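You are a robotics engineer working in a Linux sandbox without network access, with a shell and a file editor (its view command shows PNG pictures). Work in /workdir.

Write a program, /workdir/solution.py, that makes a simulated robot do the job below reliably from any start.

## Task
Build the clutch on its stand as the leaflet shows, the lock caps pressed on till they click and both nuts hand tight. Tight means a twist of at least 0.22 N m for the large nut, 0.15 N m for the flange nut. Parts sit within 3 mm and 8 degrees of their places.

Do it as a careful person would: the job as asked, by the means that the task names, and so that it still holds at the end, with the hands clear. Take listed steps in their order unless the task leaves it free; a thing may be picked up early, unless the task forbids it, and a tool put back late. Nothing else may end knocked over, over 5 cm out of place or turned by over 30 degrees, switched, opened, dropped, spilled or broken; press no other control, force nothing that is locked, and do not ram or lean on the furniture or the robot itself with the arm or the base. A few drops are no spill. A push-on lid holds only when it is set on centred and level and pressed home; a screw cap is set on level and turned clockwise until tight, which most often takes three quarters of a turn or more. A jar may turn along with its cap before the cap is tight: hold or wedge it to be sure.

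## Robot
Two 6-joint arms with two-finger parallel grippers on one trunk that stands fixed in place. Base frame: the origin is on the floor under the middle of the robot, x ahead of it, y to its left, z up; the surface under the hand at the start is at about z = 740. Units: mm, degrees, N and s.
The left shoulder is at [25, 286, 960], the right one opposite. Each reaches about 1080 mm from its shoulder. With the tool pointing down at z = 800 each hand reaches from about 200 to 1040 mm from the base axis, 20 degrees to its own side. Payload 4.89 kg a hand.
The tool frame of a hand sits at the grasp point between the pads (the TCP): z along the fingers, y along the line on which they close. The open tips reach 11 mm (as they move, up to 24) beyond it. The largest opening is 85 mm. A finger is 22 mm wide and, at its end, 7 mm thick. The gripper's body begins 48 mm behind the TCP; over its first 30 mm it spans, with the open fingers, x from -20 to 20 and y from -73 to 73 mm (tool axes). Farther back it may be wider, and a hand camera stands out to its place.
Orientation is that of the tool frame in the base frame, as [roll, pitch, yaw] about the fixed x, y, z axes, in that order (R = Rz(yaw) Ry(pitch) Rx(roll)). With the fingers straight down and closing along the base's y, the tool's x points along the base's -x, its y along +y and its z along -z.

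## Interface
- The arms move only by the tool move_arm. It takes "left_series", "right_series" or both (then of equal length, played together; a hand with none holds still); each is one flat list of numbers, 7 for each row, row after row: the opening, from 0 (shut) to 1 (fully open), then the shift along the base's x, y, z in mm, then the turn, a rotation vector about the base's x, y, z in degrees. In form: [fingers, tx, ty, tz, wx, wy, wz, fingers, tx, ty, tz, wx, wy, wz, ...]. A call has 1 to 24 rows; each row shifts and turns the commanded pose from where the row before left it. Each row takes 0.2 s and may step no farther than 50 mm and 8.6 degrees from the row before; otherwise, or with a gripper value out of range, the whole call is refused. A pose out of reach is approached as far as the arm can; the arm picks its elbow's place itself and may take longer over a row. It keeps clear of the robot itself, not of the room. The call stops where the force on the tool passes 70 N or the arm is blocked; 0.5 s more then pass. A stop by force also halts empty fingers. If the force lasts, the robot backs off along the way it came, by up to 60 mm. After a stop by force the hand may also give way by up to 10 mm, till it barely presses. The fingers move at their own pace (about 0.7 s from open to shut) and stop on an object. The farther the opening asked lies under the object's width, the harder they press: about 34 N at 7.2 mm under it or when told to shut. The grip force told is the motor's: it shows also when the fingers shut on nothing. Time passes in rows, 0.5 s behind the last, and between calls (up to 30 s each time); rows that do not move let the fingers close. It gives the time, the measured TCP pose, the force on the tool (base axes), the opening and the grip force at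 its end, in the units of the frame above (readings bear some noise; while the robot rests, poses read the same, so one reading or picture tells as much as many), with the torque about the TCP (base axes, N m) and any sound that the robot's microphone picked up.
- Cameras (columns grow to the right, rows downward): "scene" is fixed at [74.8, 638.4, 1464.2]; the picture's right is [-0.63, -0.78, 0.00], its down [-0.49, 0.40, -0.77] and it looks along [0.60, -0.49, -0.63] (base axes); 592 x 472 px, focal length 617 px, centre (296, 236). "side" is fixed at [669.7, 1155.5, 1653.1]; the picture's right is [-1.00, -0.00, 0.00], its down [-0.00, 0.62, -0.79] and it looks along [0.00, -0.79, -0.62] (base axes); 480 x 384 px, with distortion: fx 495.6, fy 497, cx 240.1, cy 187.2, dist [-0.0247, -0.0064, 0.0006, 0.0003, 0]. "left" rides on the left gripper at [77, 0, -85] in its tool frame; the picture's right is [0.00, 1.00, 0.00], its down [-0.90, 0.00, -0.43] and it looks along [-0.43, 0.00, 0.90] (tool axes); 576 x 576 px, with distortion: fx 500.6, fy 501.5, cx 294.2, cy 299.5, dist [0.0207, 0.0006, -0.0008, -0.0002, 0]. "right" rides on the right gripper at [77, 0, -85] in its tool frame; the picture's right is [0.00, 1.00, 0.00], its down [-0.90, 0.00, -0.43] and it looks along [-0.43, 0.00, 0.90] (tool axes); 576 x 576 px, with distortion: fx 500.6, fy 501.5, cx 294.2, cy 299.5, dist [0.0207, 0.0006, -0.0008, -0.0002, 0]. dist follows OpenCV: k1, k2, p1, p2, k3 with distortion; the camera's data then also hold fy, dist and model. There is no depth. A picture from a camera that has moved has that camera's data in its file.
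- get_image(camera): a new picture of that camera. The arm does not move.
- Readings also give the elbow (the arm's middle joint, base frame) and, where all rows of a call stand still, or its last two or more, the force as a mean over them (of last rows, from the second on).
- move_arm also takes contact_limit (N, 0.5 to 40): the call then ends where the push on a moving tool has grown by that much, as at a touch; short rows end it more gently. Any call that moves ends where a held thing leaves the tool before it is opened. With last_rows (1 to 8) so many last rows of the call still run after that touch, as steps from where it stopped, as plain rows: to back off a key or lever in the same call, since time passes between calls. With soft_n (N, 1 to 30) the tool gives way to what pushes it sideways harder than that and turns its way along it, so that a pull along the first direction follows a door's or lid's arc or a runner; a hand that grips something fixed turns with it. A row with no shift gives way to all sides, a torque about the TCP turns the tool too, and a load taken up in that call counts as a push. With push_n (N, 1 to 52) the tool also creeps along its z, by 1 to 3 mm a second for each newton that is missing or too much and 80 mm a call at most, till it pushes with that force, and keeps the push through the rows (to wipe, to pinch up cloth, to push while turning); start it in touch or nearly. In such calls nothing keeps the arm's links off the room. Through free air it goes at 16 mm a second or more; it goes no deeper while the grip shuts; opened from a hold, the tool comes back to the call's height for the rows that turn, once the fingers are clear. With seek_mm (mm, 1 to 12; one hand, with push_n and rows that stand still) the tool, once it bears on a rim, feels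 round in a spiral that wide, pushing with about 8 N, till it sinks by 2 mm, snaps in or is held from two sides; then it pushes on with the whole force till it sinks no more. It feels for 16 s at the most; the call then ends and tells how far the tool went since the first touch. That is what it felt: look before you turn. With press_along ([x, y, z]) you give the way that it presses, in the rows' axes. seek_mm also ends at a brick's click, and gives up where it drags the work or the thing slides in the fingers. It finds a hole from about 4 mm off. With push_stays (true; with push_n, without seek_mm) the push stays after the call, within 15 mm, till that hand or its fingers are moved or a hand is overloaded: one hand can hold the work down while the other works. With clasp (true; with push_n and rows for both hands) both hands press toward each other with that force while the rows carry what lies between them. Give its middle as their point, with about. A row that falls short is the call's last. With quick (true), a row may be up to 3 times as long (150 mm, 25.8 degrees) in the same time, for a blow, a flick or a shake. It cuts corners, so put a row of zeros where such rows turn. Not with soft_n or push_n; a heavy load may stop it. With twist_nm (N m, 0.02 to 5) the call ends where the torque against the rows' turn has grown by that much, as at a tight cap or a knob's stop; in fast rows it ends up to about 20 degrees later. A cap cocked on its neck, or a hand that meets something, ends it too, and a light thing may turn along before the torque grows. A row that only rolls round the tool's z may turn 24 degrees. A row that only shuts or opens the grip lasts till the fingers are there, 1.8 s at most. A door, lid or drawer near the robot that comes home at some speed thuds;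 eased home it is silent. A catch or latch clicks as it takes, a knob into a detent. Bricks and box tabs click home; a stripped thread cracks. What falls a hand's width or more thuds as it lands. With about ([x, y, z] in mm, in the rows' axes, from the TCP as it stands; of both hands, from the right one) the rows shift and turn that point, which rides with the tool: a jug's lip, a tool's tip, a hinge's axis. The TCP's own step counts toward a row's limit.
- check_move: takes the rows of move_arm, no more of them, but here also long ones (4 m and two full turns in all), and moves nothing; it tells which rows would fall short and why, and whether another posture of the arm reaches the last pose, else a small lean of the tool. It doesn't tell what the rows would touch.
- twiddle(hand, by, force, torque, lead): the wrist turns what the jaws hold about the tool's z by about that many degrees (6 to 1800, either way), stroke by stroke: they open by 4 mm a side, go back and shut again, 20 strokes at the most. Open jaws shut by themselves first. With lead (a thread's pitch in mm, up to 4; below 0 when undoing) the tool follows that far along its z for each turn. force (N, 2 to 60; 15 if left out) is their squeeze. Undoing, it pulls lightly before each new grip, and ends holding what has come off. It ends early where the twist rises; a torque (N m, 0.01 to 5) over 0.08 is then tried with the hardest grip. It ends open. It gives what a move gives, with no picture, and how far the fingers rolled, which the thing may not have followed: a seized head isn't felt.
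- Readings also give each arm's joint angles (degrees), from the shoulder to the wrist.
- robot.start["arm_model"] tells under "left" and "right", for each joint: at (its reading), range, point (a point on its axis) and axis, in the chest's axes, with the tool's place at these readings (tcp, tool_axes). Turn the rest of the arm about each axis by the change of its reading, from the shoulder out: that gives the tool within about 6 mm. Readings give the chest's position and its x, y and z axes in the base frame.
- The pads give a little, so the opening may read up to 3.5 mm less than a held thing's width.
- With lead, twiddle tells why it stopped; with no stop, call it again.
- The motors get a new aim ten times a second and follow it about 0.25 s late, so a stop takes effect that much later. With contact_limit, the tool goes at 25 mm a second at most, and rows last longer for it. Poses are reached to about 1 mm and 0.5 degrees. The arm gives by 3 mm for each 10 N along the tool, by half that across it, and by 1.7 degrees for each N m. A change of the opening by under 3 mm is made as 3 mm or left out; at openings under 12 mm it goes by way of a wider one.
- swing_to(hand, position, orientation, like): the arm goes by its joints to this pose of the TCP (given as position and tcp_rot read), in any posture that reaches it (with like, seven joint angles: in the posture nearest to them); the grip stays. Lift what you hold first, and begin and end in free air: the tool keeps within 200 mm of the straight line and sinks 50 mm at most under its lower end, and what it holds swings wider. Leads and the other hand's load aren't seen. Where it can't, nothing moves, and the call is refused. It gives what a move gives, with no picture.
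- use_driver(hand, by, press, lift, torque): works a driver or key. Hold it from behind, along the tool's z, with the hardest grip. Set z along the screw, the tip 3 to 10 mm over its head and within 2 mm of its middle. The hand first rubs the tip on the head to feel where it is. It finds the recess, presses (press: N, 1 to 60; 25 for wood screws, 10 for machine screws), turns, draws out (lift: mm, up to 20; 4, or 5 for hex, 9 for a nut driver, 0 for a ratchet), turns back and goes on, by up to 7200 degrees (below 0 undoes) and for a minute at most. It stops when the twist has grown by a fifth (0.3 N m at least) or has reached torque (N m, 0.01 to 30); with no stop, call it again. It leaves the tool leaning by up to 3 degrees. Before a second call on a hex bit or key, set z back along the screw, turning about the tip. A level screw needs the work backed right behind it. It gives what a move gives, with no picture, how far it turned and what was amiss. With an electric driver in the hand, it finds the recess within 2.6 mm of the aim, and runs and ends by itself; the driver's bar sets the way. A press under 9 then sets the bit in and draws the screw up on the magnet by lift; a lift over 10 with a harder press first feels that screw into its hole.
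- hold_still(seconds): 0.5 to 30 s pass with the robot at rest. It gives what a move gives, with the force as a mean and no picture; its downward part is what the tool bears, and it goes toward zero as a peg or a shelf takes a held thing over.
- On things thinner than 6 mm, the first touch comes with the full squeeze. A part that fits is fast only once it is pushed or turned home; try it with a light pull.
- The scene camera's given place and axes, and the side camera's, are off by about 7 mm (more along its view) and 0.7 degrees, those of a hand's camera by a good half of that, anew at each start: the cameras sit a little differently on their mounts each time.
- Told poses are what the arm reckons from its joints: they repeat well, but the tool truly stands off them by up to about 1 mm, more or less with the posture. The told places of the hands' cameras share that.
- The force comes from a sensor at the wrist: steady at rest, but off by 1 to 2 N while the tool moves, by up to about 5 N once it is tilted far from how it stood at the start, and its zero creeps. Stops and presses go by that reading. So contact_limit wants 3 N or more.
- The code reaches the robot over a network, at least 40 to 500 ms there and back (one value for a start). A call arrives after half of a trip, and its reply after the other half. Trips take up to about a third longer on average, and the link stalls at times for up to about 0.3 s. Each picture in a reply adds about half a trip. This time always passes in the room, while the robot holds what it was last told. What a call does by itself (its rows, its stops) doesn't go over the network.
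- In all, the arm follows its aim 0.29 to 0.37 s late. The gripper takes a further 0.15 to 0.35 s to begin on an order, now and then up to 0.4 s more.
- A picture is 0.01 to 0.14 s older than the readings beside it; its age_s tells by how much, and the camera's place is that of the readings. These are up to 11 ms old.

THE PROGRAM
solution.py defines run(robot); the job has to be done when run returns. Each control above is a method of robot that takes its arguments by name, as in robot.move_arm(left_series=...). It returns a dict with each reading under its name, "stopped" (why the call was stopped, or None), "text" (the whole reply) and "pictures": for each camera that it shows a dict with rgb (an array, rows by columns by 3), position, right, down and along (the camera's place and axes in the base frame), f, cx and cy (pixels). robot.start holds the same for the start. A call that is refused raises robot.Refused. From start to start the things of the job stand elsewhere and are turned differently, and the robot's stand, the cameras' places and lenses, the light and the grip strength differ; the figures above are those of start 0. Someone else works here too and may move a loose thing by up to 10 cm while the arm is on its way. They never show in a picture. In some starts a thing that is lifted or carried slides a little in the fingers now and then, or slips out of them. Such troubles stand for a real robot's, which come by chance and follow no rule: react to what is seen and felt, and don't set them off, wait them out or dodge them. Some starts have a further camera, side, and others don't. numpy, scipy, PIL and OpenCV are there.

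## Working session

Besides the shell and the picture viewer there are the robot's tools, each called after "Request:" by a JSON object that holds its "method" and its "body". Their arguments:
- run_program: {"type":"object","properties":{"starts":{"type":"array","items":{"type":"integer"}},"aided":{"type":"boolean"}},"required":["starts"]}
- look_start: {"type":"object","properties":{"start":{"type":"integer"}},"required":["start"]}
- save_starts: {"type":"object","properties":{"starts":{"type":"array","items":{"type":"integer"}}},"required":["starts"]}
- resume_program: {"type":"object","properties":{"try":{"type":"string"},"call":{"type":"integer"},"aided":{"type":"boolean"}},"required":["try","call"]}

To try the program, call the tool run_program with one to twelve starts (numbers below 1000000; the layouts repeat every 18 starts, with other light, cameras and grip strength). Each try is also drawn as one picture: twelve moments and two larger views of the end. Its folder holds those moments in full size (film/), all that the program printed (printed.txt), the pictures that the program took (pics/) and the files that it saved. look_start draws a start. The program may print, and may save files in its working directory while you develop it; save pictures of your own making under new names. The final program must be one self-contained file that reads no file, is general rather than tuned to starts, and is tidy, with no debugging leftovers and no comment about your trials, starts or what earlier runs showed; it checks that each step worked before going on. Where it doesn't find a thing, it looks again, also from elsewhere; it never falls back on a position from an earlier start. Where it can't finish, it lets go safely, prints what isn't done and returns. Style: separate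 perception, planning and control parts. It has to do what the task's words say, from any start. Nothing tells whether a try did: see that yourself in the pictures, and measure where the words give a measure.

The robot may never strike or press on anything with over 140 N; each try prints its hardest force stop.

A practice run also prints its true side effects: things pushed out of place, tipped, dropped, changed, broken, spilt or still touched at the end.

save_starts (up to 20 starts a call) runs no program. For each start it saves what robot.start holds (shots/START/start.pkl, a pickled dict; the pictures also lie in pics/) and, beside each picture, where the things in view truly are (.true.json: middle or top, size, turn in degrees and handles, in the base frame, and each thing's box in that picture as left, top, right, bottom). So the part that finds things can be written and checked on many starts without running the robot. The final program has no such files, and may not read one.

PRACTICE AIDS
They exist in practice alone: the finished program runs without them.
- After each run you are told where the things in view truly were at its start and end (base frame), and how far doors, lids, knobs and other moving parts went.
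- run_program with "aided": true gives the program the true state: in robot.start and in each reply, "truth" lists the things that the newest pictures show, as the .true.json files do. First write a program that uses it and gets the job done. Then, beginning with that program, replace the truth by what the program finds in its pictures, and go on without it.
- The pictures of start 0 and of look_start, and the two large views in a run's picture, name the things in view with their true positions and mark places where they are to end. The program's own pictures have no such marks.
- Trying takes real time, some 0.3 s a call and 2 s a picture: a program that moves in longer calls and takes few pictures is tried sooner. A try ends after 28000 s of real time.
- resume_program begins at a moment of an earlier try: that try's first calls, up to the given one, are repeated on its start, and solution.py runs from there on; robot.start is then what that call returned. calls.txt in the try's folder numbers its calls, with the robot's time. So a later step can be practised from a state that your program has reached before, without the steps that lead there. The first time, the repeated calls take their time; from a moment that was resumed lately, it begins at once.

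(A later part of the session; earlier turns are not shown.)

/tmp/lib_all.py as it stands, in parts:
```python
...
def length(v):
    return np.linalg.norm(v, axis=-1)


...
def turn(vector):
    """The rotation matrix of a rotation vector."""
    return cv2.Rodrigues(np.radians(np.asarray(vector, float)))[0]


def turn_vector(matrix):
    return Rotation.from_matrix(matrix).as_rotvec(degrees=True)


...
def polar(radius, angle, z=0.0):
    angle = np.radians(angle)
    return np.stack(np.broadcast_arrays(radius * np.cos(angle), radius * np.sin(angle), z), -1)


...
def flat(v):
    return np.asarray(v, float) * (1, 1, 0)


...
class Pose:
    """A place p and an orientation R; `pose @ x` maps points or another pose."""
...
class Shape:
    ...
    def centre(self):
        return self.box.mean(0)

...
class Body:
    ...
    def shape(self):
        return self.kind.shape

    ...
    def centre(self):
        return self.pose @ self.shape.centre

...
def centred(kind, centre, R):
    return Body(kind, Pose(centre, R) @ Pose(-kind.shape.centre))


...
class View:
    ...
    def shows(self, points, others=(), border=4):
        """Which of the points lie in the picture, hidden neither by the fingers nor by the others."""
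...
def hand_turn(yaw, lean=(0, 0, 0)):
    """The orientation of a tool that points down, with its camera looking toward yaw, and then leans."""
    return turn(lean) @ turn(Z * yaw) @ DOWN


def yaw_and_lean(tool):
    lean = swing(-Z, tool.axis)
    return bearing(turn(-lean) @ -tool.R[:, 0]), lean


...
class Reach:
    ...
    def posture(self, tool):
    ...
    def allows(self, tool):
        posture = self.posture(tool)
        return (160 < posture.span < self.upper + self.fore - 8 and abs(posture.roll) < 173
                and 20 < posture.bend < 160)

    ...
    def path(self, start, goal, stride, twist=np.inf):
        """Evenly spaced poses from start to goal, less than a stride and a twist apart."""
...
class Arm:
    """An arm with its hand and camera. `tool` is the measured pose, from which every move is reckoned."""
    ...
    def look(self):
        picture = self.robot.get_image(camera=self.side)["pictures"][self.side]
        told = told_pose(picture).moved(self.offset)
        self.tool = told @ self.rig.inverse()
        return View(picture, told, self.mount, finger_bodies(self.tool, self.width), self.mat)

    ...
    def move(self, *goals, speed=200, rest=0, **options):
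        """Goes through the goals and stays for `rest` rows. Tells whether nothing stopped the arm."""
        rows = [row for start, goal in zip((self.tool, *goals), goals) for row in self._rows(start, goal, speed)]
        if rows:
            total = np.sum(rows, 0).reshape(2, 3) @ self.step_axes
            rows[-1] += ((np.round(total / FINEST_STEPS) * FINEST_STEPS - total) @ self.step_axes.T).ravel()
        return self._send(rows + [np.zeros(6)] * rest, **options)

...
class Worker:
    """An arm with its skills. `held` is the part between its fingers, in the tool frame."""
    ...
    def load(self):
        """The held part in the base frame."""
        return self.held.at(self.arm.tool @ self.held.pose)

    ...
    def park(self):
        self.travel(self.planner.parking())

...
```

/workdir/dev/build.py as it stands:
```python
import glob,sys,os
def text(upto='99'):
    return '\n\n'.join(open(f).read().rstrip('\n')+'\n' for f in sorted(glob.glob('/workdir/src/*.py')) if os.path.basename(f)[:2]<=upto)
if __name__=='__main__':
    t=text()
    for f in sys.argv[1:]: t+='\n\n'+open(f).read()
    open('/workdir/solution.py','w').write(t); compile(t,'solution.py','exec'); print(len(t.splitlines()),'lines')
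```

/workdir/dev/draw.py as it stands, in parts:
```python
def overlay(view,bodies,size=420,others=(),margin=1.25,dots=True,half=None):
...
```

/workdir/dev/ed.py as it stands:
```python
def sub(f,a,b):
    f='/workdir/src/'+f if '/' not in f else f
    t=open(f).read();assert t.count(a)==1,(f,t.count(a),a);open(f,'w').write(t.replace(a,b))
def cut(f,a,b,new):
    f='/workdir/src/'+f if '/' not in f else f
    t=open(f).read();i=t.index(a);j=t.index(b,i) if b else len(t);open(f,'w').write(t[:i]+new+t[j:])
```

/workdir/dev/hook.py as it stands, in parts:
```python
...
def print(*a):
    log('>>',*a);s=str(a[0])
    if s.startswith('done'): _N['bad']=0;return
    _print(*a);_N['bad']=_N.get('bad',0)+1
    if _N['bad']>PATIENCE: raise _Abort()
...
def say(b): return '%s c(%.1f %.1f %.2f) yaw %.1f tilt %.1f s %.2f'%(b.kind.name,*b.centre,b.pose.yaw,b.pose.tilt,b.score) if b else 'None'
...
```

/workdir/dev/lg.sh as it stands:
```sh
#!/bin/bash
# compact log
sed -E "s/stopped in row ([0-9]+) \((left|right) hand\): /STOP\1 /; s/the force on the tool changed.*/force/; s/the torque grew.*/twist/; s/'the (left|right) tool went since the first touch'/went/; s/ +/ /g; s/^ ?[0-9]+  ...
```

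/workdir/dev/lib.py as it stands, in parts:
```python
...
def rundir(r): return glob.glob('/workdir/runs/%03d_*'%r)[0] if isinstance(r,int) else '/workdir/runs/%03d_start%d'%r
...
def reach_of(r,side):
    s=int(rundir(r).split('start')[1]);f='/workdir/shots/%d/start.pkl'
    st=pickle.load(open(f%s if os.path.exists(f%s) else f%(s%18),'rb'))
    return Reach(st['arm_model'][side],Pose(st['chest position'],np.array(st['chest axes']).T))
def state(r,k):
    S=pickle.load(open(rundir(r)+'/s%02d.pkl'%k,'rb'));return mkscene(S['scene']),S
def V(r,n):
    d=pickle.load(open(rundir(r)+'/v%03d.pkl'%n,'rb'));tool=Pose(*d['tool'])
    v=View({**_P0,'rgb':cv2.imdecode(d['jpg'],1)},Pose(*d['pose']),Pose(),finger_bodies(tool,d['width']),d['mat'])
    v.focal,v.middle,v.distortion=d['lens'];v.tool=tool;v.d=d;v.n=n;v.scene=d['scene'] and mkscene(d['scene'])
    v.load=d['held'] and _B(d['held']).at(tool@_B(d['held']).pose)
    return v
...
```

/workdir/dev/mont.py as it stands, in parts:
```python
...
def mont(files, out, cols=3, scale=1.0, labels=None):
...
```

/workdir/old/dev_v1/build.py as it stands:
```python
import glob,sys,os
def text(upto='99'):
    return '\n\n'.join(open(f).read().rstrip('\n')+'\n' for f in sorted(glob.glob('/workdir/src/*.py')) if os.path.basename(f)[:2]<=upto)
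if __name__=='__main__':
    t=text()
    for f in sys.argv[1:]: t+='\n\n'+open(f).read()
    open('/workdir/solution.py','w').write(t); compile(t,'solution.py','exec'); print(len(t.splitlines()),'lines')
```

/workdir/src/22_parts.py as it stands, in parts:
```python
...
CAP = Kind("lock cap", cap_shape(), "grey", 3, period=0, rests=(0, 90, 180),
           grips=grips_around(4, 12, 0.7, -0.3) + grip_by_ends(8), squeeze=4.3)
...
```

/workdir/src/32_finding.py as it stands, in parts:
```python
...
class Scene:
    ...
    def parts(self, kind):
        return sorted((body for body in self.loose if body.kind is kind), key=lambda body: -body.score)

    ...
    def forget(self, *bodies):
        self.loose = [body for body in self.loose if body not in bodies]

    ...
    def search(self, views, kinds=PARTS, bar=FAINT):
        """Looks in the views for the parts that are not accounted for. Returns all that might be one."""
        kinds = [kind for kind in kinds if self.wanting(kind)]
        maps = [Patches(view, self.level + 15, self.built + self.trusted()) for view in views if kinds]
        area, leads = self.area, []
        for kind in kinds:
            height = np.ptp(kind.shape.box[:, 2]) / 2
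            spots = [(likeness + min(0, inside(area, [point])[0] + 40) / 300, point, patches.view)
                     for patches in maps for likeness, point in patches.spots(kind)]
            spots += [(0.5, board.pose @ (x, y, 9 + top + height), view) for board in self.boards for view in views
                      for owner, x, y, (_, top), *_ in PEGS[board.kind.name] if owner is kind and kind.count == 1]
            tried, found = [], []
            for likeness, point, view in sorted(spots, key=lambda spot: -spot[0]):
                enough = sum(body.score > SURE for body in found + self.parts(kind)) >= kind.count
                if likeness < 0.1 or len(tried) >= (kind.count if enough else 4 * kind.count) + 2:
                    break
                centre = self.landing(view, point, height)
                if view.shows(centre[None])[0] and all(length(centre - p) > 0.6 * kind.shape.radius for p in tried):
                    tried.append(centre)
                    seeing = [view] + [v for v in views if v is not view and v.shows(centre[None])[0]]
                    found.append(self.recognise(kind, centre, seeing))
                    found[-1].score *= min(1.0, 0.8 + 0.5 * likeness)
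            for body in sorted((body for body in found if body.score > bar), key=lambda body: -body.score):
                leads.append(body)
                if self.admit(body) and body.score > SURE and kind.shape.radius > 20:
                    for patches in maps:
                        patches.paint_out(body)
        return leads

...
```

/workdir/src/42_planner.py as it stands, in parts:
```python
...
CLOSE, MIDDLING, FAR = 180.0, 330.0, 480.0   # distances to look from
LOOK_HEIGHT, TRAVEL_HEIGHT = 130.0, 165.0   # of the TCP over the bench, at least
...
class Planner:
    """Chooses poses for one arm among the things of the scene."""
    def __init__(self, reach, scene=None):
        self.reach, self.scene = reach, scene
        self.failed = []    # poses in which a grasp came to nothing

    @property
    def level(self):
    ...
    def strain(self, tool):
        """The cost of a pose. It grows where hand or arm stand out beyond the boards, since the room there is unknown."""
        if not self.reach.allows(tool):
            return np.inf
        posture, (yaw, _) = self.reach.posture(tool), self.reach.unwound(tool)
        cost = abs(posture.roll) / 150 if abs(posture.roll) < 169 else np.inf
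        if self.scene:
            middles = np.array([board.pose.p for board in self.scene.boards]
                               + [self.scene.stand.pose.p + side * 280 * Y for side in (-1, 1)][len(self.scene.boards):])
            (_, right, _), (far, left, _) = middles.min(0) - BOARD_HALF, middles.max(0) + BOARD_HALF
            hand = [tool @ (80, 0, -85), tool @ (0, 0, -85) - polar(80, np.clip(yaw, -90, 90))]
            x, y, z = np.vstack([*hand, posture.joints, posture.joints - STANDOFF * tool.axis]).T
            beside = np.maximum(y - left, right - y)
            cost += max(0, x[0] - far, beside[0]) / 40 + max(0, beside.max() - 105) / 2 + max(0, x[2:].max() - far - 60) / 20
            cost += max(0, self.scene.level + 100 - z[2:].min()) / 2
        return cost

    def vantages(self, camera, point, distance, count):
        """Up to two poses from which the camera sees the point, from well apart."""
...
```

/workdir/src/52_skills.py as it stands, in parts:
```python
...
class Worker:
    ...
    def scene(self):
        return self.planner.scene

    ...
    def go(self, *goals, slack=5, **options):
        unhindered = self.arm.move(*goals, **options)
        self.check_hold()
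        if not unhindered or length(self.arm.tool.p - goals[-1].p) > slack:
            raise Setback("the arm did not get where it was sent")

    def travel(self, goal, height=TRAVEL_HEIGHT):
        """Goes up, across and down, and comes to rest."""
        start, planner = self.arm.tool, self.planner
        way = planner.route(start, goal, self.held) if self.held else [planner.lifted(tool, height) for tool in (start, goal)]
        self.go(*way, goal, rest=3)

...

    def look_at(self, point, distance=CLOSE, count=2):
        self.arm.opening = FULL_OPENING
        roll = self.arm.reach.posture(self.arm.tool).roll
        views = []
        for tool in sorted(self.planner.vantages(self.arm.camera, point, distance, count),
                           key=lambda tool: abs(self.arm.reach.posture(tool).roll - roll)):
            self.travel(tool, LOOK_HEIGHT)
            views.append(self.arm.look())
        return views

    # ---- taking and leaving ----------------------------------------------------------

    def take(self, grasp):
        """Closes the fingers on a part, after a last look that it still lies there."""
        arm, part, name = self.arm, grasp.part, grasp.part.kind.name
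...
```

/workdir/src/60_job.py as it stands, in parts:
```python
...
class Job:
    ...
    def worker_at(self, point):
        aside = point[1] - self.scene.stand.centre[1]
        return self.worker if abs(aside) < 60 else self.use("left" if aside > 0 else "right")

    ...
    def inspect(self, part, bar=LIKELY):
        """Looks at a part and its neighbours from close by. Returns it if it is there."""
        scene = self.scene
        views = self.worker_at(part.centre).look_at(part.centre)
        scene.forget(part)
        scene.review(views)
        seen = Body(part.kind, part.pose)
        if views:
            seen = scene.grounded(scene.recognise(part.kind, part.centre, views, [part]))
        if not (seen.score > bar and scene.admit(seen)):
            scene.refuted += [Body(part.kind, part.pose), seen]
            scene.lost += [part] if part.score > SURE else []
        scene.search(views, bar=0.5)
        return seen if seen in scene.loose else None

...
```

```bash
cd /workdir; grep -v track runs/030_start46/log.txt | awk '/STEP 14/,0' | head -22 | cut -c1-260; grep -h -E "blocked|leant" runs/030*/log.txt | cut -c1-200 | head
```

```text
2468 1162 c487 STEP 14 lock cap
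2472 1171 c489 >>   the arm did not get where it was sent
2482 1182 c494   rec [492, 494] lock cap c(522.0 29.3 807.56) yaw 77.8 tilt 119.5 s 0.38 d [-6.87  3.63  8.78] gap 8.9
2485 1188 c495 >>   the arm did not get where it was sent
2494 1199 c500   rec [498, 500] lock cap c(527.6 28.1 796.09) yaw -145.2 tilt 0.0 s 0.27 d [-1.19  2.42 -2.68] gap 1.0
2496 1206 c501 >>   the arm did not get where it was sent
2505 1216 c506   rec [504, 506] lock cap c(527.8 28.0 796.10) yaw -97.2 tilt 5.9 s 0.28 d [-1.1   2.31 -2.67] gap -8.4
2508 1222 c507 >>   the arm did not get where it was sent
2516 1233 c512   rec [510, 512] lock cap c(522.4 29.3 808.11) yaw 77.8 tilt 120.7 s 0.37 d [-6.71  3.56  9.34] gap 9.4
2519 1239 c513 >>   the arm did not get where it was sent
2527 1250 c518   rec [516, 518] lock cap c(523.4 26.9 799.77) yaw 4.8 tilt 68.1 s 0.33 d [-5.56  1.33  0.99] gap -1.3
2529 1256 c519 >>   the arm did not get where it was sent
2538 1267 c524   rec [522, 524] lock cap c(522.0 29.2 807.67) yaw 78.1 tilt 121.4 s 0.37 d [-6.61  3.56  8.9 ] gap 6.8
2541 1273 c525 >>   the arm did not get where it was sent
2550 1284 c530   rec [528, 530] lock cap c(527.6 28.0 795.94) yaw -123.5 tilt 0.0 s 0.27 d [-1.24  2.29 -2.83] gap 0.9
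2550 1284 c530 >> cannot go on: the lock cap would not go on
2554 1293 c532 >> not done: lock cap, spacer, drum, washer, flange nut
2554 1293 c532 END 09:48:27
```

```bash
cd /workdir; cat > /tmp/a.py <<'E'
from lib import *
R=(30,46)
sc,S=state(R,14);sc.level=S['level'];print([say(b) for b in sc.parts(CAP)],[say(b) for b in sc.boards])
A=S['arms']['right'];cam=Pose(*A[3])@Pose(*A[2])
p=Planner(reach_of(R,'right'),sc);print(p.reach.shoulder)
st=pickle.load(open('/workdir/shots/10/start.pkl','rb'));print(st['chest position'],st['arm_model']['right'])
for b in sc.parts(CAP):
  for t in p.vantages(cam,b.centre,CLOSE,2): print(t.p,yaw_and_lean(t),p.reach.posture(t))
for s in range(18):
  st=pickle.load(open('/workdir/shots/%d/start.pkl'%s,'rb'));print(s,st['chest position'],st['arm_model']['right']['point'][0],st['arm_model']['left']['point'][0],end=';')
E
dev/py /tmp/a.py
```

```text
['lock cap c(293.91 351.73 742.16) yaw -90.2 tilt 92.4 s 0.58'] ['shoe parts board c(499.25 -278.85 749.18) yaw 0.1 tilt 0.0 s 0.63', 'drum parts board c(493.43 320.63 751.42) yaw 0.0 tilt 0.0 s 0.73']
[  60.  -420.2  960.1]
[-0.0, -0.2, 960.1] {'at': [-6.1, -14.69, 0.0, 109.27, 94.56, 89.89, -6.14], 'range': [[-170.0, 170.0], [-95.0, 112.0], [0.0, 0.0], [2.0, 164.0], [-66.0, 273.0], [-170.0, 170.0], [-175.0, 175.0]], 'point': [[60.0, -420.0, 0.0], [74.7, -282.8, 0.0], [74.7, -282.8, 0.0], [-46.4, -401.6, 411.1], [342.1, -443.1, 379.8], [355.6, -316.8, 379.8], [455.0, -327.2, 279.8]], 'axis': [[0.0, 0.0, 1.0], [0.1062, 0.9943, 0.0], [0.0, 0.0, 0.0], [0.1062, 0.9943, 0.0], [-0.1062, -0.9943, 0.0], [-0.9943, 0.1062, 0.0003], [-0.0001, 0.002, -1.0]], 'slides': [False, False, False, False, False, False, False], 'tcp': [455.0, -327.0, 137.7], 'tool_axes': [[-1.0, -0.0007, 0.0001], [-0.0007, 1.0, 0.002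], [-0.0001, 0.002, -1.0]]}
[283.62 330.3  868.27] (np.float64(63.56316894555369), array([ 0., -0.,  0.])) Posture(heading=np.float64(63.539206100209306), roll=np.float64(0.023962845344384854), bend=np.float64(90.0), span=np.float64(688.1483572832025), joints=array([[ 196.75, -145.46, 1254.09],
       [ 359.23,  181.  , 1110.34],
       [ 239.07,  240.8 , 1110.34],
       [ 283.62,  330.3 , 1110.34]]))
[316.81 345.31 868.27] (np.float64(163.56316894555368), array([ 0., -0.,  0.])) Posture(heading=np.float64(61.88603668626565), roll=np.float64(101.67713225928802), bend=np.float64(90.0), span=np.float64(712.2662777713855), joints=array([[ 212.9 , -134.  , 1234.56],
       [ 388.09,  193.89, 1110.34],
       [ 269.7 ,  257.14, 1110.34],
       [ 316.81,  345.31, 1110.34]]))
```

```bash
cd /workdir; cat > /tmp/a.py <<'E'
from lib import *
R=(30,46)
sc,S=state(R,14);sc.level=S['level'];b=sc.parts(CAP)[0]
for k in range(15): print(k,[ '%.0f,%.0f %.2f'%(*x.centre[:2],x.score) for x in state(R,k)[0].parts(CAP)])
A=S['arms']['left'];cam=Pose(*A[3])@Pose(*A[2])
p=Planner(reach_of(R,'left'),sc)
for t in p.vantages(cam,b.centre,CLOSE,2): print(t.p,yaw_and_lean(t),p.reach.posture(t))
ims=[];lab=[];real=centred(CAP,np.array([607,-135,746.]),turn(X*90))
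for f in sorted(glob.glob(rundir(R)+'/v*.pkl')):
    v=V(R,int(f[-7:-4]))
    if v.shows(b.centre[None])[0]: ims.append(overlay(v,[b],size=250,margin=6,dots=False));lab.append('%d %s'%(v.n,v.d['why'][1]))
    if v.n<60 and v.shows(real.centre[None])[0]: ims.append(overlay(v,[real],size=250,margin=6,dots=False));lab.append('real %d %s'%(v.n,v.d['why'][1]))
mont(ims[:15],'/workdir/view/a.png',5,labels=lab)
E
dev/py /tmp/a.py; sed -n 487,492p runs/030_start46/calls.txt
```

```text
0 ['401,-284 0.72', '356,-145 0.68', '350,-286 0.44']
1 ['401,-284 0.72', '356,-145 0.68', '350,-286 0.44']
2 ['401,-284 0.72', '356,-145 0.68', '350,-286 0.44']
3 ['401,-284 0.66', '356,-145 0.61', '350,-286 0.44']
4 ['401,-284 0.66', '356,-145 0.61', '350,-286 0.44']
5 ['401,-284 0.66', '356,-145 0.61', '350,-286 0.44']
6 ['401,-284 0.66', '356,-145 0.61', '350,-286 0.44']
7 ['401,-284 0.66', '356,-145 0.61', '350,-286 0.44']
8 ['401,-284 0.66', '356,-145 0.61', '350,-286 0.44']
9 ['401,-284 0.66', '356,-145 0.61', '350,-286 0.44']
10 ['401,-285 0.71', '356,-144 0.66']
11 ['401,-284 0.66', '356,-144 0.66']
12 ['401,-284 0.66', '356,-144 0.66', '294,352 0.58']
13 ['356,-144 0.66', '294,352 0.58']
14 ['294,352 0.58']
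[268.53 344.29 868.27] (np.float64(17.16204524553381), array([ 0., -0.,  0.])) Posture(heading=np.float64(17.284979913457924), roll=np.float64(-0.12293466792412339), bend=np.float64(90.0), span=np.float64(168.6863276109411), joints=array([[-202.11,  338.24, 1284.5 ],
       [ 133.18,  442.57, 1110.37],
       [ 173.01,  314.57, 1110.37],
       [ 268.53,  344.29, 1110.37]]))
[305.65 328.02 868.27] (np.float64(117.16204524553382), array([ 0., -0.,  0.])) Posture(heading=np.float64(10.259121080982663), roll=np.float64(106.90292416455115), bend=np.float64(90.0), span=np.float64(195.68614039321636), joints=array([[-130.27,  385.36, 1338.52],
       [ 183.34,  442.12, 1110.37],
       [ 207.22,  310.21, 1110.37],
       [ 305.65,  328.02, 1110.37]]))
487 1161.7 s get_image
488 1168.2 s move_arm
489 1170.6 s move_arm
490 1172.6 s move_arm
491 1176.9 s move_arm
492 1177.1 s get_image
```

View /workdir/view/a.png

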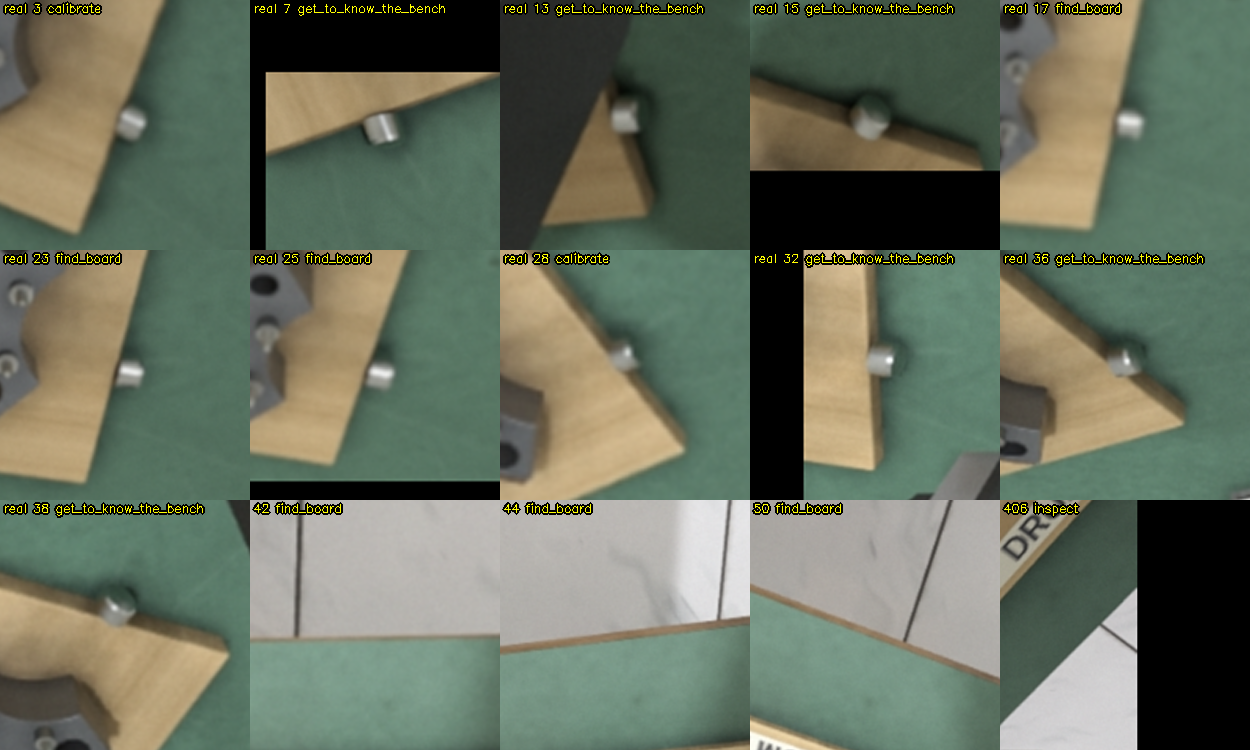

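```bash
cd /workdir/dev; cat > /tmp/x.py <<'E'
import pickle
def run(robot):
    rng=np.random.default_rng(0);out=[]
    for side in ('left','right'):
        w=Worker(Arm(robot,side));w.park()
    for side,sg in (('left',1),('right',-1)):
        a=Arm(robot,side);a.move(rest=1);n=0
        while n<260:
            p=flat(a.reach.shoulder)+polar(rng.uniform(170,400) if n<200 else rng.uniform(400,1000),-sg*rng.uniform(-25,65),rng.choice([770,800,870,905,1000,1100]))
            t=Pose(p,hand_turn(rng.uniform(-180,180),polar(rng.choice([0,0,12,25,30,66]),rng.uniform(0,360))))
            if not a.reach.allows(t): continue
            P=a.reach.path(a.tool,t,200,40)
            rows=[x for b,c in zip(P,P[1:]) for x in (1,*(c.p-b.p),*turn_vector(c.R@b.R.T))]
            try: r=robot.check_move(**{side+'_series':[float(x) for x in rows]})
            except robot.Refused as e: r={'text':'REF '+str(e)}
            out.append((side,t.p,t.R,r['text']));n+=1
    pickle.dump(out,open('cm.pkl','wb'))
E
python3 build.py /tmp/x.py
```

```text
2149 lines
```

Request:
{"method": "run_program", "body": {"starts": [10], "aided": true}}

```text
start 10: the program ran to its end; ended at 120 s after 524 calls; force stops 0; side effects: none; picture: runs/031_start10/film.png
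truly, at the start (base frame, mm): clutch stand middle [486.0, 21.0, 787.0], turned -4.0 degrees; drive plate middle [577.0, 249.0, 777.0], turned -90.0 degrees; clutch drum middle [678.0, 381.0, 769.0], turned -180.0 degrees; retaining ring middle [401.0, 428.0, 754.0], turned -62.0 degrees; brass spacer middle [557.0, 134.0, 747.0], turned -65.0 degrees; thick washer middle [395.0, 281.0, 761.0], turned -90.0 degrees; clutch shoe middle [586.0, -188.0, 762.0], turned -90.0 degrees; rubber damper middle [498.0, -148.0, 755.0], turned -172.0 degrees; clutch spring middle [361.0, -365.0, 753.0], turned 165.0 degrees; clutch shoe middle [625.0, -304.0, 762.0], turned 100.0 degrees; rubber damper middle [466.0, -209.0, 755.0], turned 120.0 degrees; clutch spring middle [389.0, -231.0, 753.0], turned -90.0 degrees; clutch shoe middle [612.0, -460.0, 758.0], turned 177.0 degrees; rubber damper middle [491.0, -417.0, 755.0], turned -124.0 degrees; clutch spring middle [406.0, -440.0, 744.0], turned 34.0 degrees; large nut middle [409.0, 238.0, 754.0], turned 38.0 degrees
truly, at the end (base frame, mm): clutch stand middle [486.0, 21.0, 787.0], turned -4.0 degrees; drive plate middle [577.0, 249.0, 777.0], turned -90.0 degrees; clutch drum middle [678.0, 381.0, 769.0], turned -180.0 degrees; retaining ring middle [401.0, 428.0, 754.0], turned -62.0 degrees; brass spacer middle [557.0, 134.0, 747.0], turned -65.0 degrees; thick washer middle [395.0, 281.0, 761.0], turned -90.0 degrees; clutch shoe middle [586.0, -188.0, 762.0], turned -90.0 degrees; rubber damper middle [498.0, -148.0, 755.0], turned -172.0 degrees; clutch spring middle [361.0, -365.0, 753.0], turned 165.0 degrees; clutch shoe middle [625.0, -304.0, 762.0], turned 100.0 degrees; rubber damper middle [466.0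, -209.0, 755.0], turned 120.0 degrees; clutch spring middle [389.0, -231.0, 753.0], turned -90.0 degrees; clutch shoe middle [612.0, -460.0, 758.0], turned 177.0 degrees; rubber damper middle [491.0, -417.0, 755.0], turned -124.0 degrees; clutch spring middle [406.0, -440.0, 744.0], turned 34.0 degrees; large nut middle [409.0, 238.0, 754.0], turned 38.0 degrees
```

```bash
cd /workdir; cat > /tmp/a.py <<'E'
from lib import *
import re,collections
D=pickle.load(open(rundir(31)+'/cm.pkl','rb'))
C=collections.Counter(re.sub(r'[-0-9.]+','#',d[3])[:260] for d in D)
for k,v in C.most_common(12): print(v,k)
E
dev/py /tmp/a.py
```

```text
489 every row is in reach
12 left hand would fall short: row # (row #: the arm would meet the robot's body; short by # mm and # degrees; no clear posture reaches the last pose from here; it does with the tool turned by [#, #, #] degrees about the base axes)
7 right hand would fall short: row # (row #: the arm would meet the robot's body; short by # mm and # degrees; no clear posture reaches the last pose from here; it does with the tool turned by [#, #, #] degrees about the base axes)
3 right hand would fall short: row #, # (row #: the arm would meet the robot's body; short by # mm and # degrees; no clear posture reaches the last pose from here; it does with the tool turned by [#, #, #] degrees about the base axes)
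2 left hand would fall short: row #, # (row #: the arm would meet the robot's body; short by # mm and # degrees; no clear posture reaches the last pose from here; it does with the tool turned by [#, #, #] degrees about the base axes)
1 left hand would fall short: row #, #, #, # (row #: the arm would meet the robot's body; short by # mm and # degrees; no clear posture reaches the last pose from here; it does with the tool turned by [#, #, #] degrees about the base axes)
1 left hand would fall short: row #, # (row #: the arm would meet the robot's body; short by # mm and # degrees; no clear posture reaches the last pose from here)
1 left hand would fall short: row # (row #: the arm can't take that pose from this posture; short by # mm and # degrees; no clear posture reaches the last pose from here; it does with the tool turned by [#, #, #] degrees about the base axes)
1 left hand would fall short: row # (row #: the arm would meet the other arm; short by # mm and # degrees; no clear posture reaches the last pose from here; it does with the tool turned by [#, #, #] degrees about the base axes)
1 right hand would fall short: row #, # (row #: the arm would meet the robot's body; short by # mm and # degrees; no clear posture reaches the last pose from here)
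1 right hand would fall short: row # (row #: the arm would meet the robot's body; short by # mm and # degrees; another posture of the arm reaches the last pose)
1 right hand would fall short: row #, #, # (row #: the arm would meet the robot's body; short by # mm and # degrees; another posture of the arm reaches the last pose)
```

```bash
cd /workdir; cat > /tmp/a.py <<'E'
from lib import *
D=pickle.load(open(rundir(31)+'/cm.pkl','rb'));rows=[]
for side,p,R,t in D:
    r=reach_of(31,side);T=Pose(p,R);P=r.posture(T)
    out=(P.joints-r.shoulder)@polar(1,P.heading)
    rows.append((int('every' not in t),P.span,out[1],out[3],P.joints[1,2],min(P.joints[2:,0]),P.roll,180-T.tilt,P.bend,p[0],p[1],p[2]))
A=np.array(rows);np.set_printoptions(precision=0)
print('span wristout cornerout wristz minx roll lean bend');B=A[A[:,0]==1];print(B[np.argsort(B[:,1])][:,1:])
for lo in range(160,300,10): m=(A[:,1]>=lo)&(A[:,1]<lo+10);print(lo,int(A[m,0].sum()),m.sum(),end=' | ')
E
dev/py /tmp/a.py
```

```text
span wristout cornerout wristz minx roll lean bend
[[ 161.   10.  107. 1121.   89.   21.   12.   88.  236. -303.  905.]
 [ 164.   99.  191.  829.   75.   -5.   66.   26.  302.  371.  770.]
 [ 167.   29.  128. 1125.   88.  126.   12.   84.  142. -260.  870.]
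 [ 168.  166.  260.  933.   65. -120.   66.   26.  316.  247.  870.]
 [ 173.  170.  266.  927.  233. -144.   66.   25.  294.  511.  800.]
 [ 173.  -48.   50. 1126.  173. -123.   12.   98.  247.  451.  905.]
 [ 175.  155.  255. 1042.  124.  154.    0.   90.  210.  174.  800.]
 [ 179.   92.  170.  806.  107.  120.   66.  149.  319. -414.  770.]
 [ 187.    5.  105. 1147.  110.   26.    0.   90.  204.  330.  905.]
 [ 187.  -65.   -0.  792.   84.  168.   66.  141.  344.  344.  770.]
 [ 188.   20.  120. 1147.  171.  114.    0.   90.  240. -415.  905.]
 [ 190.   31.  131. 1147.  140.   88.    0.   90.  233.  346.  905.]
 [ 193.  -95.    0. 1110.   89.  -25.   30.  115.  194.  311.  870.]
 [ 201.  -47.    0. 1110.   13.    1.   66.   60.  179. -228. 1100.]
 [ 212.  188.  229. 1059.  233.  -48.   66.   80.  235. -392.  870.]
 [ 233.  170.  244.  801.  219.  144.   66.  147.  398. -462.  770.]
 [ 237.  222.  315. 1042.   56.   65.   66.   26.  270.  226.  905.]
 [ 248.  223.  321.  851.  266.  -57.   66.  156.  406. -469.  770.]
 [ 278.  121.  220. 1211.  -25.   34.   66.   24.  213.  254. 1100.]
 [ 279.  245.  288. 1093.  271.   54.   66.  112.  301.  423.  905.]
 [ 280.  246.  287. 1094.  269. -142.   66.  102.  260.  426.  905.]
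 [ 291.  -10.   81. 1251.  192. -109.   30.  108.  266.  383. 1000.]
 [ 296. -100.    0. 1239.   68.  -65.   12.  102.  172.  288. 1000.]
 [ 298.  -95.    0. 1242.   79.  129.   30.   66.  164. -214. 1000.]
 [ 323.  294.  334. 1095.  281.   88.   66.   90.  223. -485.  905.]
 [ 326.  189.  286. 1225.  232.  -56.   66.  155.  327. -474. 1100.]
 [ 329.  -91.   -0. 1269.   -8.   43.   30.  109.  191.  310. 1100.]
 [ 330.   41.   85. 1288.  155.  164.   66.   67.  316. -397. 1100.]
 [ 341.   87.  129. 1289.  160.  -90.   66.  103.  265.  381. 1100.]
 [ 383.   28.  128. 1342.  194.   44.    0.   90.  236. -480. 1100.]
 [ 768.  764.  864. 1042.  412.  166.    0.   90.  472. -351.  800.]]
160 4 14 | 170 4 17 | 180 4 17 | 190 1 16 | 200 1 8 | 210 1 17 | 220 0 11 | 230 2 16 | 240 1 18 | 250 0 12 | 260 0 12 | 270 2 9 | 280 1 11 | 290 3 16 | 
```

```bash
cd /workdir/dev; cat > /tmp/e.py <<'E'
from ed import *
sub('42_planner.py','''        self.failed = []    # poses in which a grasp came to nothing
''','''        self.failed = []    # poses in which a grasp came to nothing
        self.barred = []    # postures that the arm could not take
''')
sub('42_planner.py','''        """The cost of a pose. It grows where hand or arm stand out beyond the boards, since the room there is unknown."""''',
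'''        """The cost of a pose. It grows near the robot's trunk, and beyond the boards, where the room is unknown."""''')
sub('42_planner.py','''        cost = abs(posture.roll) / 150 if abs(posture.roll) < 169 else np.inf
''','''        cost = abs(posture.roll) / 150 if abs(posture.roll) < 169 else np.inf
        cost += max(0, 210 - posture.span) / 15 + max(0, 300 - posture.joints[2:, 0].min()) / 50
        cost += 5 * sum(length(posture.joints - other.joints)[1:].max() < 60 for other in self.barred)
''')
sub('52_skills.py','''        if not unhindered or length(self.arm.tool.p - goals[-1].p) > slack:
''','''        if not unhindered or length(self.arm.tool.p - goals[-1].p) > slack:
            if unhindered or "blocked" in self.arm.stopped:
                self.planner.barred.append(self.arm.reach.posture(goals[-1] if unhindered else self.arm.tool))
''')
sub('52_skills.py','''            self.travel(tool, LOOK_HEIGHT)
            views.append(self.arm.look())
        return views
''','''            try:
                self.travel(tool, LOOK_HEIGHT)
            except Setback:
                if self.arm.stopped:
                    raise
            views.append(self.arm.look())
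        return views
''')
sub('52_skills.py','''    def look_at(self, point, distance=CLOSE, count=2):
''','''    def look_at(self, point, distance=CLOSE, count=2):
        """Views of the point, from as near to the best vantages as the arm can reach."""
''')
sub('60_job.py','''        views = self.worker_at(part.centre).look_at(part.centre)
        scene.forget(part)
''','''        scene.forget(part)
        views = self.worker_at(part.centre).look_at(part.centre)
''')
sub('32_finding.py','''                if view.shows(centre[None])[0] and all(length(centre - p) > 0.6 * kind.shape.radius for p in tried):
''','''                fresh = all(length(centre - other) > 0.6 * kind.shape.radius for other in tried)
                if fresh and view.shows(centre[None], border=20)[0]:
''')
E
./py /tmp/e.py; for s in 42 46 53; do echo == $s; W=125 ./lg.sh 030_start$s | grep -v track | grep -B3 -A4 -E "is not where|did not close" | cut -d' ' -f2-; done;  W=125 ./lg.sh 030_start53 | grep -v track | grep -B1 -A6 -E "laying the flange" | cut -d' ' -f2-
```

```text
== 42
c164 STEP 2 damper
c169 rec [167, 169] damper c(824.4 -382.7 746.19) yaw 119.4 tilt 0.0 s 0.71 d [0.38 0.59 -0.29] gap 0.2
c169 take damper w 12 gap 10 cost 0.0 spare 4.0 lean 0 yaw -1 held [0. 0.01 21.5 ]
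c171 >> the damper is not where it was
c176 rec [174, 176] damper c(684.9 85.8 774.86) yaw 7.3 tilt 90.0 s 0.00 d [-4.59 4.54 -8.4 ] gap -8.1
c180 rec [178, 180] damper c(721.4 -396.3 755.21) yaw 140.8 tilt 0.0 s 0.73 d [-0.25 -0.35 0.02] gap 0.6
c180 take damper w 12 gap 10 cost 0.5 spare 4.0 lean 0 yaw -84 held [0.01 -0.01 21.5 ]
c185 grip 7.0 -> 11.6 [721.33 -396.64 777.16] [-0.6 -0.4 -0.9]
== 46
c341 STEP 9 spring
c345 rec [343, 345] spring c(360.2 -364.4 752.55) yaw 164.9 tilt 0.0 s 0.61 d [0.18 -0.02 -0.21] gap 1.2
c345 take spring w 9 gap 10 cost 1.0 spare 1.5 lean 0 yaw -15 held [-0. 0. 20.99]
c347 >> the spring is not where it was
c352 rec [350, 352] spring c(504.2 15.1 792.83) yaw 157.5 tilt 68.4 s 0.18 d [-5.64 -0.09 -4.15] gap 6.0
c356 rec [354, 356] spring c(388.1 -230.4 752.35) yaw 89.9 tilt 0.0 s 0.60 d [-0.17 0.09 -0.89] gap 1.0
c356 take spring w 46 gap 10 cost 0.8 spare 1.5 lean 0 yaw -4 held [0. 0. 18.35]
c361 grip 41.4 -> 46.1 [388.44 -230.87 769.71] [0.2 -0.4 2.7]
== 53
c217 rec [215, 217] shoe c(686.0 -271.2 763.25) yaw -89.9 tilt 0.0 s 0.79 d [0.16 -0.04 0.01] gap 0.9
c217 >> laying the shoe down anew
c217 take shoe w 31 gap 10 cost 0.0 spare 1.5 lean 0 yaw 0 held [-0.58 3.8 21.02]
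c219 >> the shoe is not where it was
c224 rec [222, 224] shoe c(667.2 17.3 792.81) yaw 117.7 tilt 0.0 s 0.01 d [-2.45 -0.67 1.65] gap 2.1
c228 rec [226, 228] shoe c(760.6 -190.4 762.63) yaw 91.8 tilt 11.7 s 0.79 d [0.05 0.01 -0.06] gap 0.7
c228 take shoe w 31 gap 10 cost 0.9 spare 1.5 lean 12 yaw 2 held [0.57 -3.8 21.02]
c233 grip 21.4 -> 31.6 [765.6 -187.72 782.81] [0. 0.9 -0.9]
--
c344 take spring w 46 gap 10 cost 1.2 spare 0.5 lean 3 yaw 77 held [0. 0. 19.36]
c349 grip 41.5 -> 41.2 [633. -170.22 774.11] [-0.4 0.1 -0.7]
c350 grip 56.0 -> 56.4 [633. -170.22 774.11] [-0.4 0.7 -0.6]
c350 >> the fingers did not close on the spring
c355 rec [353, 355] spring c(696.8 7.8 798.81) yaw -176.9 tilt 90.0 s 0.31 d [-4.21 -2.52 -0.56] gap 6.8
c359 rec [357, 359] spring c(637.2 -171.5 754.87) yaw -8.8 tilt 0.0 s 0.66 d [4.05 -0.92 0.53] gap 1.1
c359 take spring w 46 gap 10 cost 0.5 spare 1.5 lean 0 yaw 81 held [-0. -0. 18.34]
c364 grip 41.5 -> 46.0 [637.4 -172.72 772.31] [-0.2 0.4 -0.2]
c605 rec [603, 605] flange nut c(439.9 267.2 753.10) yaw 27.0 tilt 42.5 s 0.76 d [0.04 -0.29 -0.16] gap -0.5
c605 >> laying the flange nut down anew
c605 take flange nut w 19 gap 10 cost 2.3 spare 3.1 lean 26 yaw 23 held [-0.36 -0. 23.24]
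c610 grip 8.8 -> 18.8 [429.89 272.1 774.79] [-1.2 1.1 0.3]
c611 hold 611 s 0.74 moved [-0.33 0.07 0. ] [-0. -0. 0.27] w 18.8
c615 send {cl: 5} p [495.79 321.2 778.39] roll -67.5 F [-0.5 0.6 0.1] T [-0.02 -0.08 -0.02] w 18.8 STOP10 force
c621 rec [619, 621] flange nut c(493.7 329.5 755.97) yaw -75.0 tilt 0.0 s 0.77 d [-0.04 0.15 0.36] gap 0.2
c621 take flange nut w 19 gap 10 cost 0.1 spare 5.0 lean 0 yaw -15 held [-0. -0. 21.88]
```

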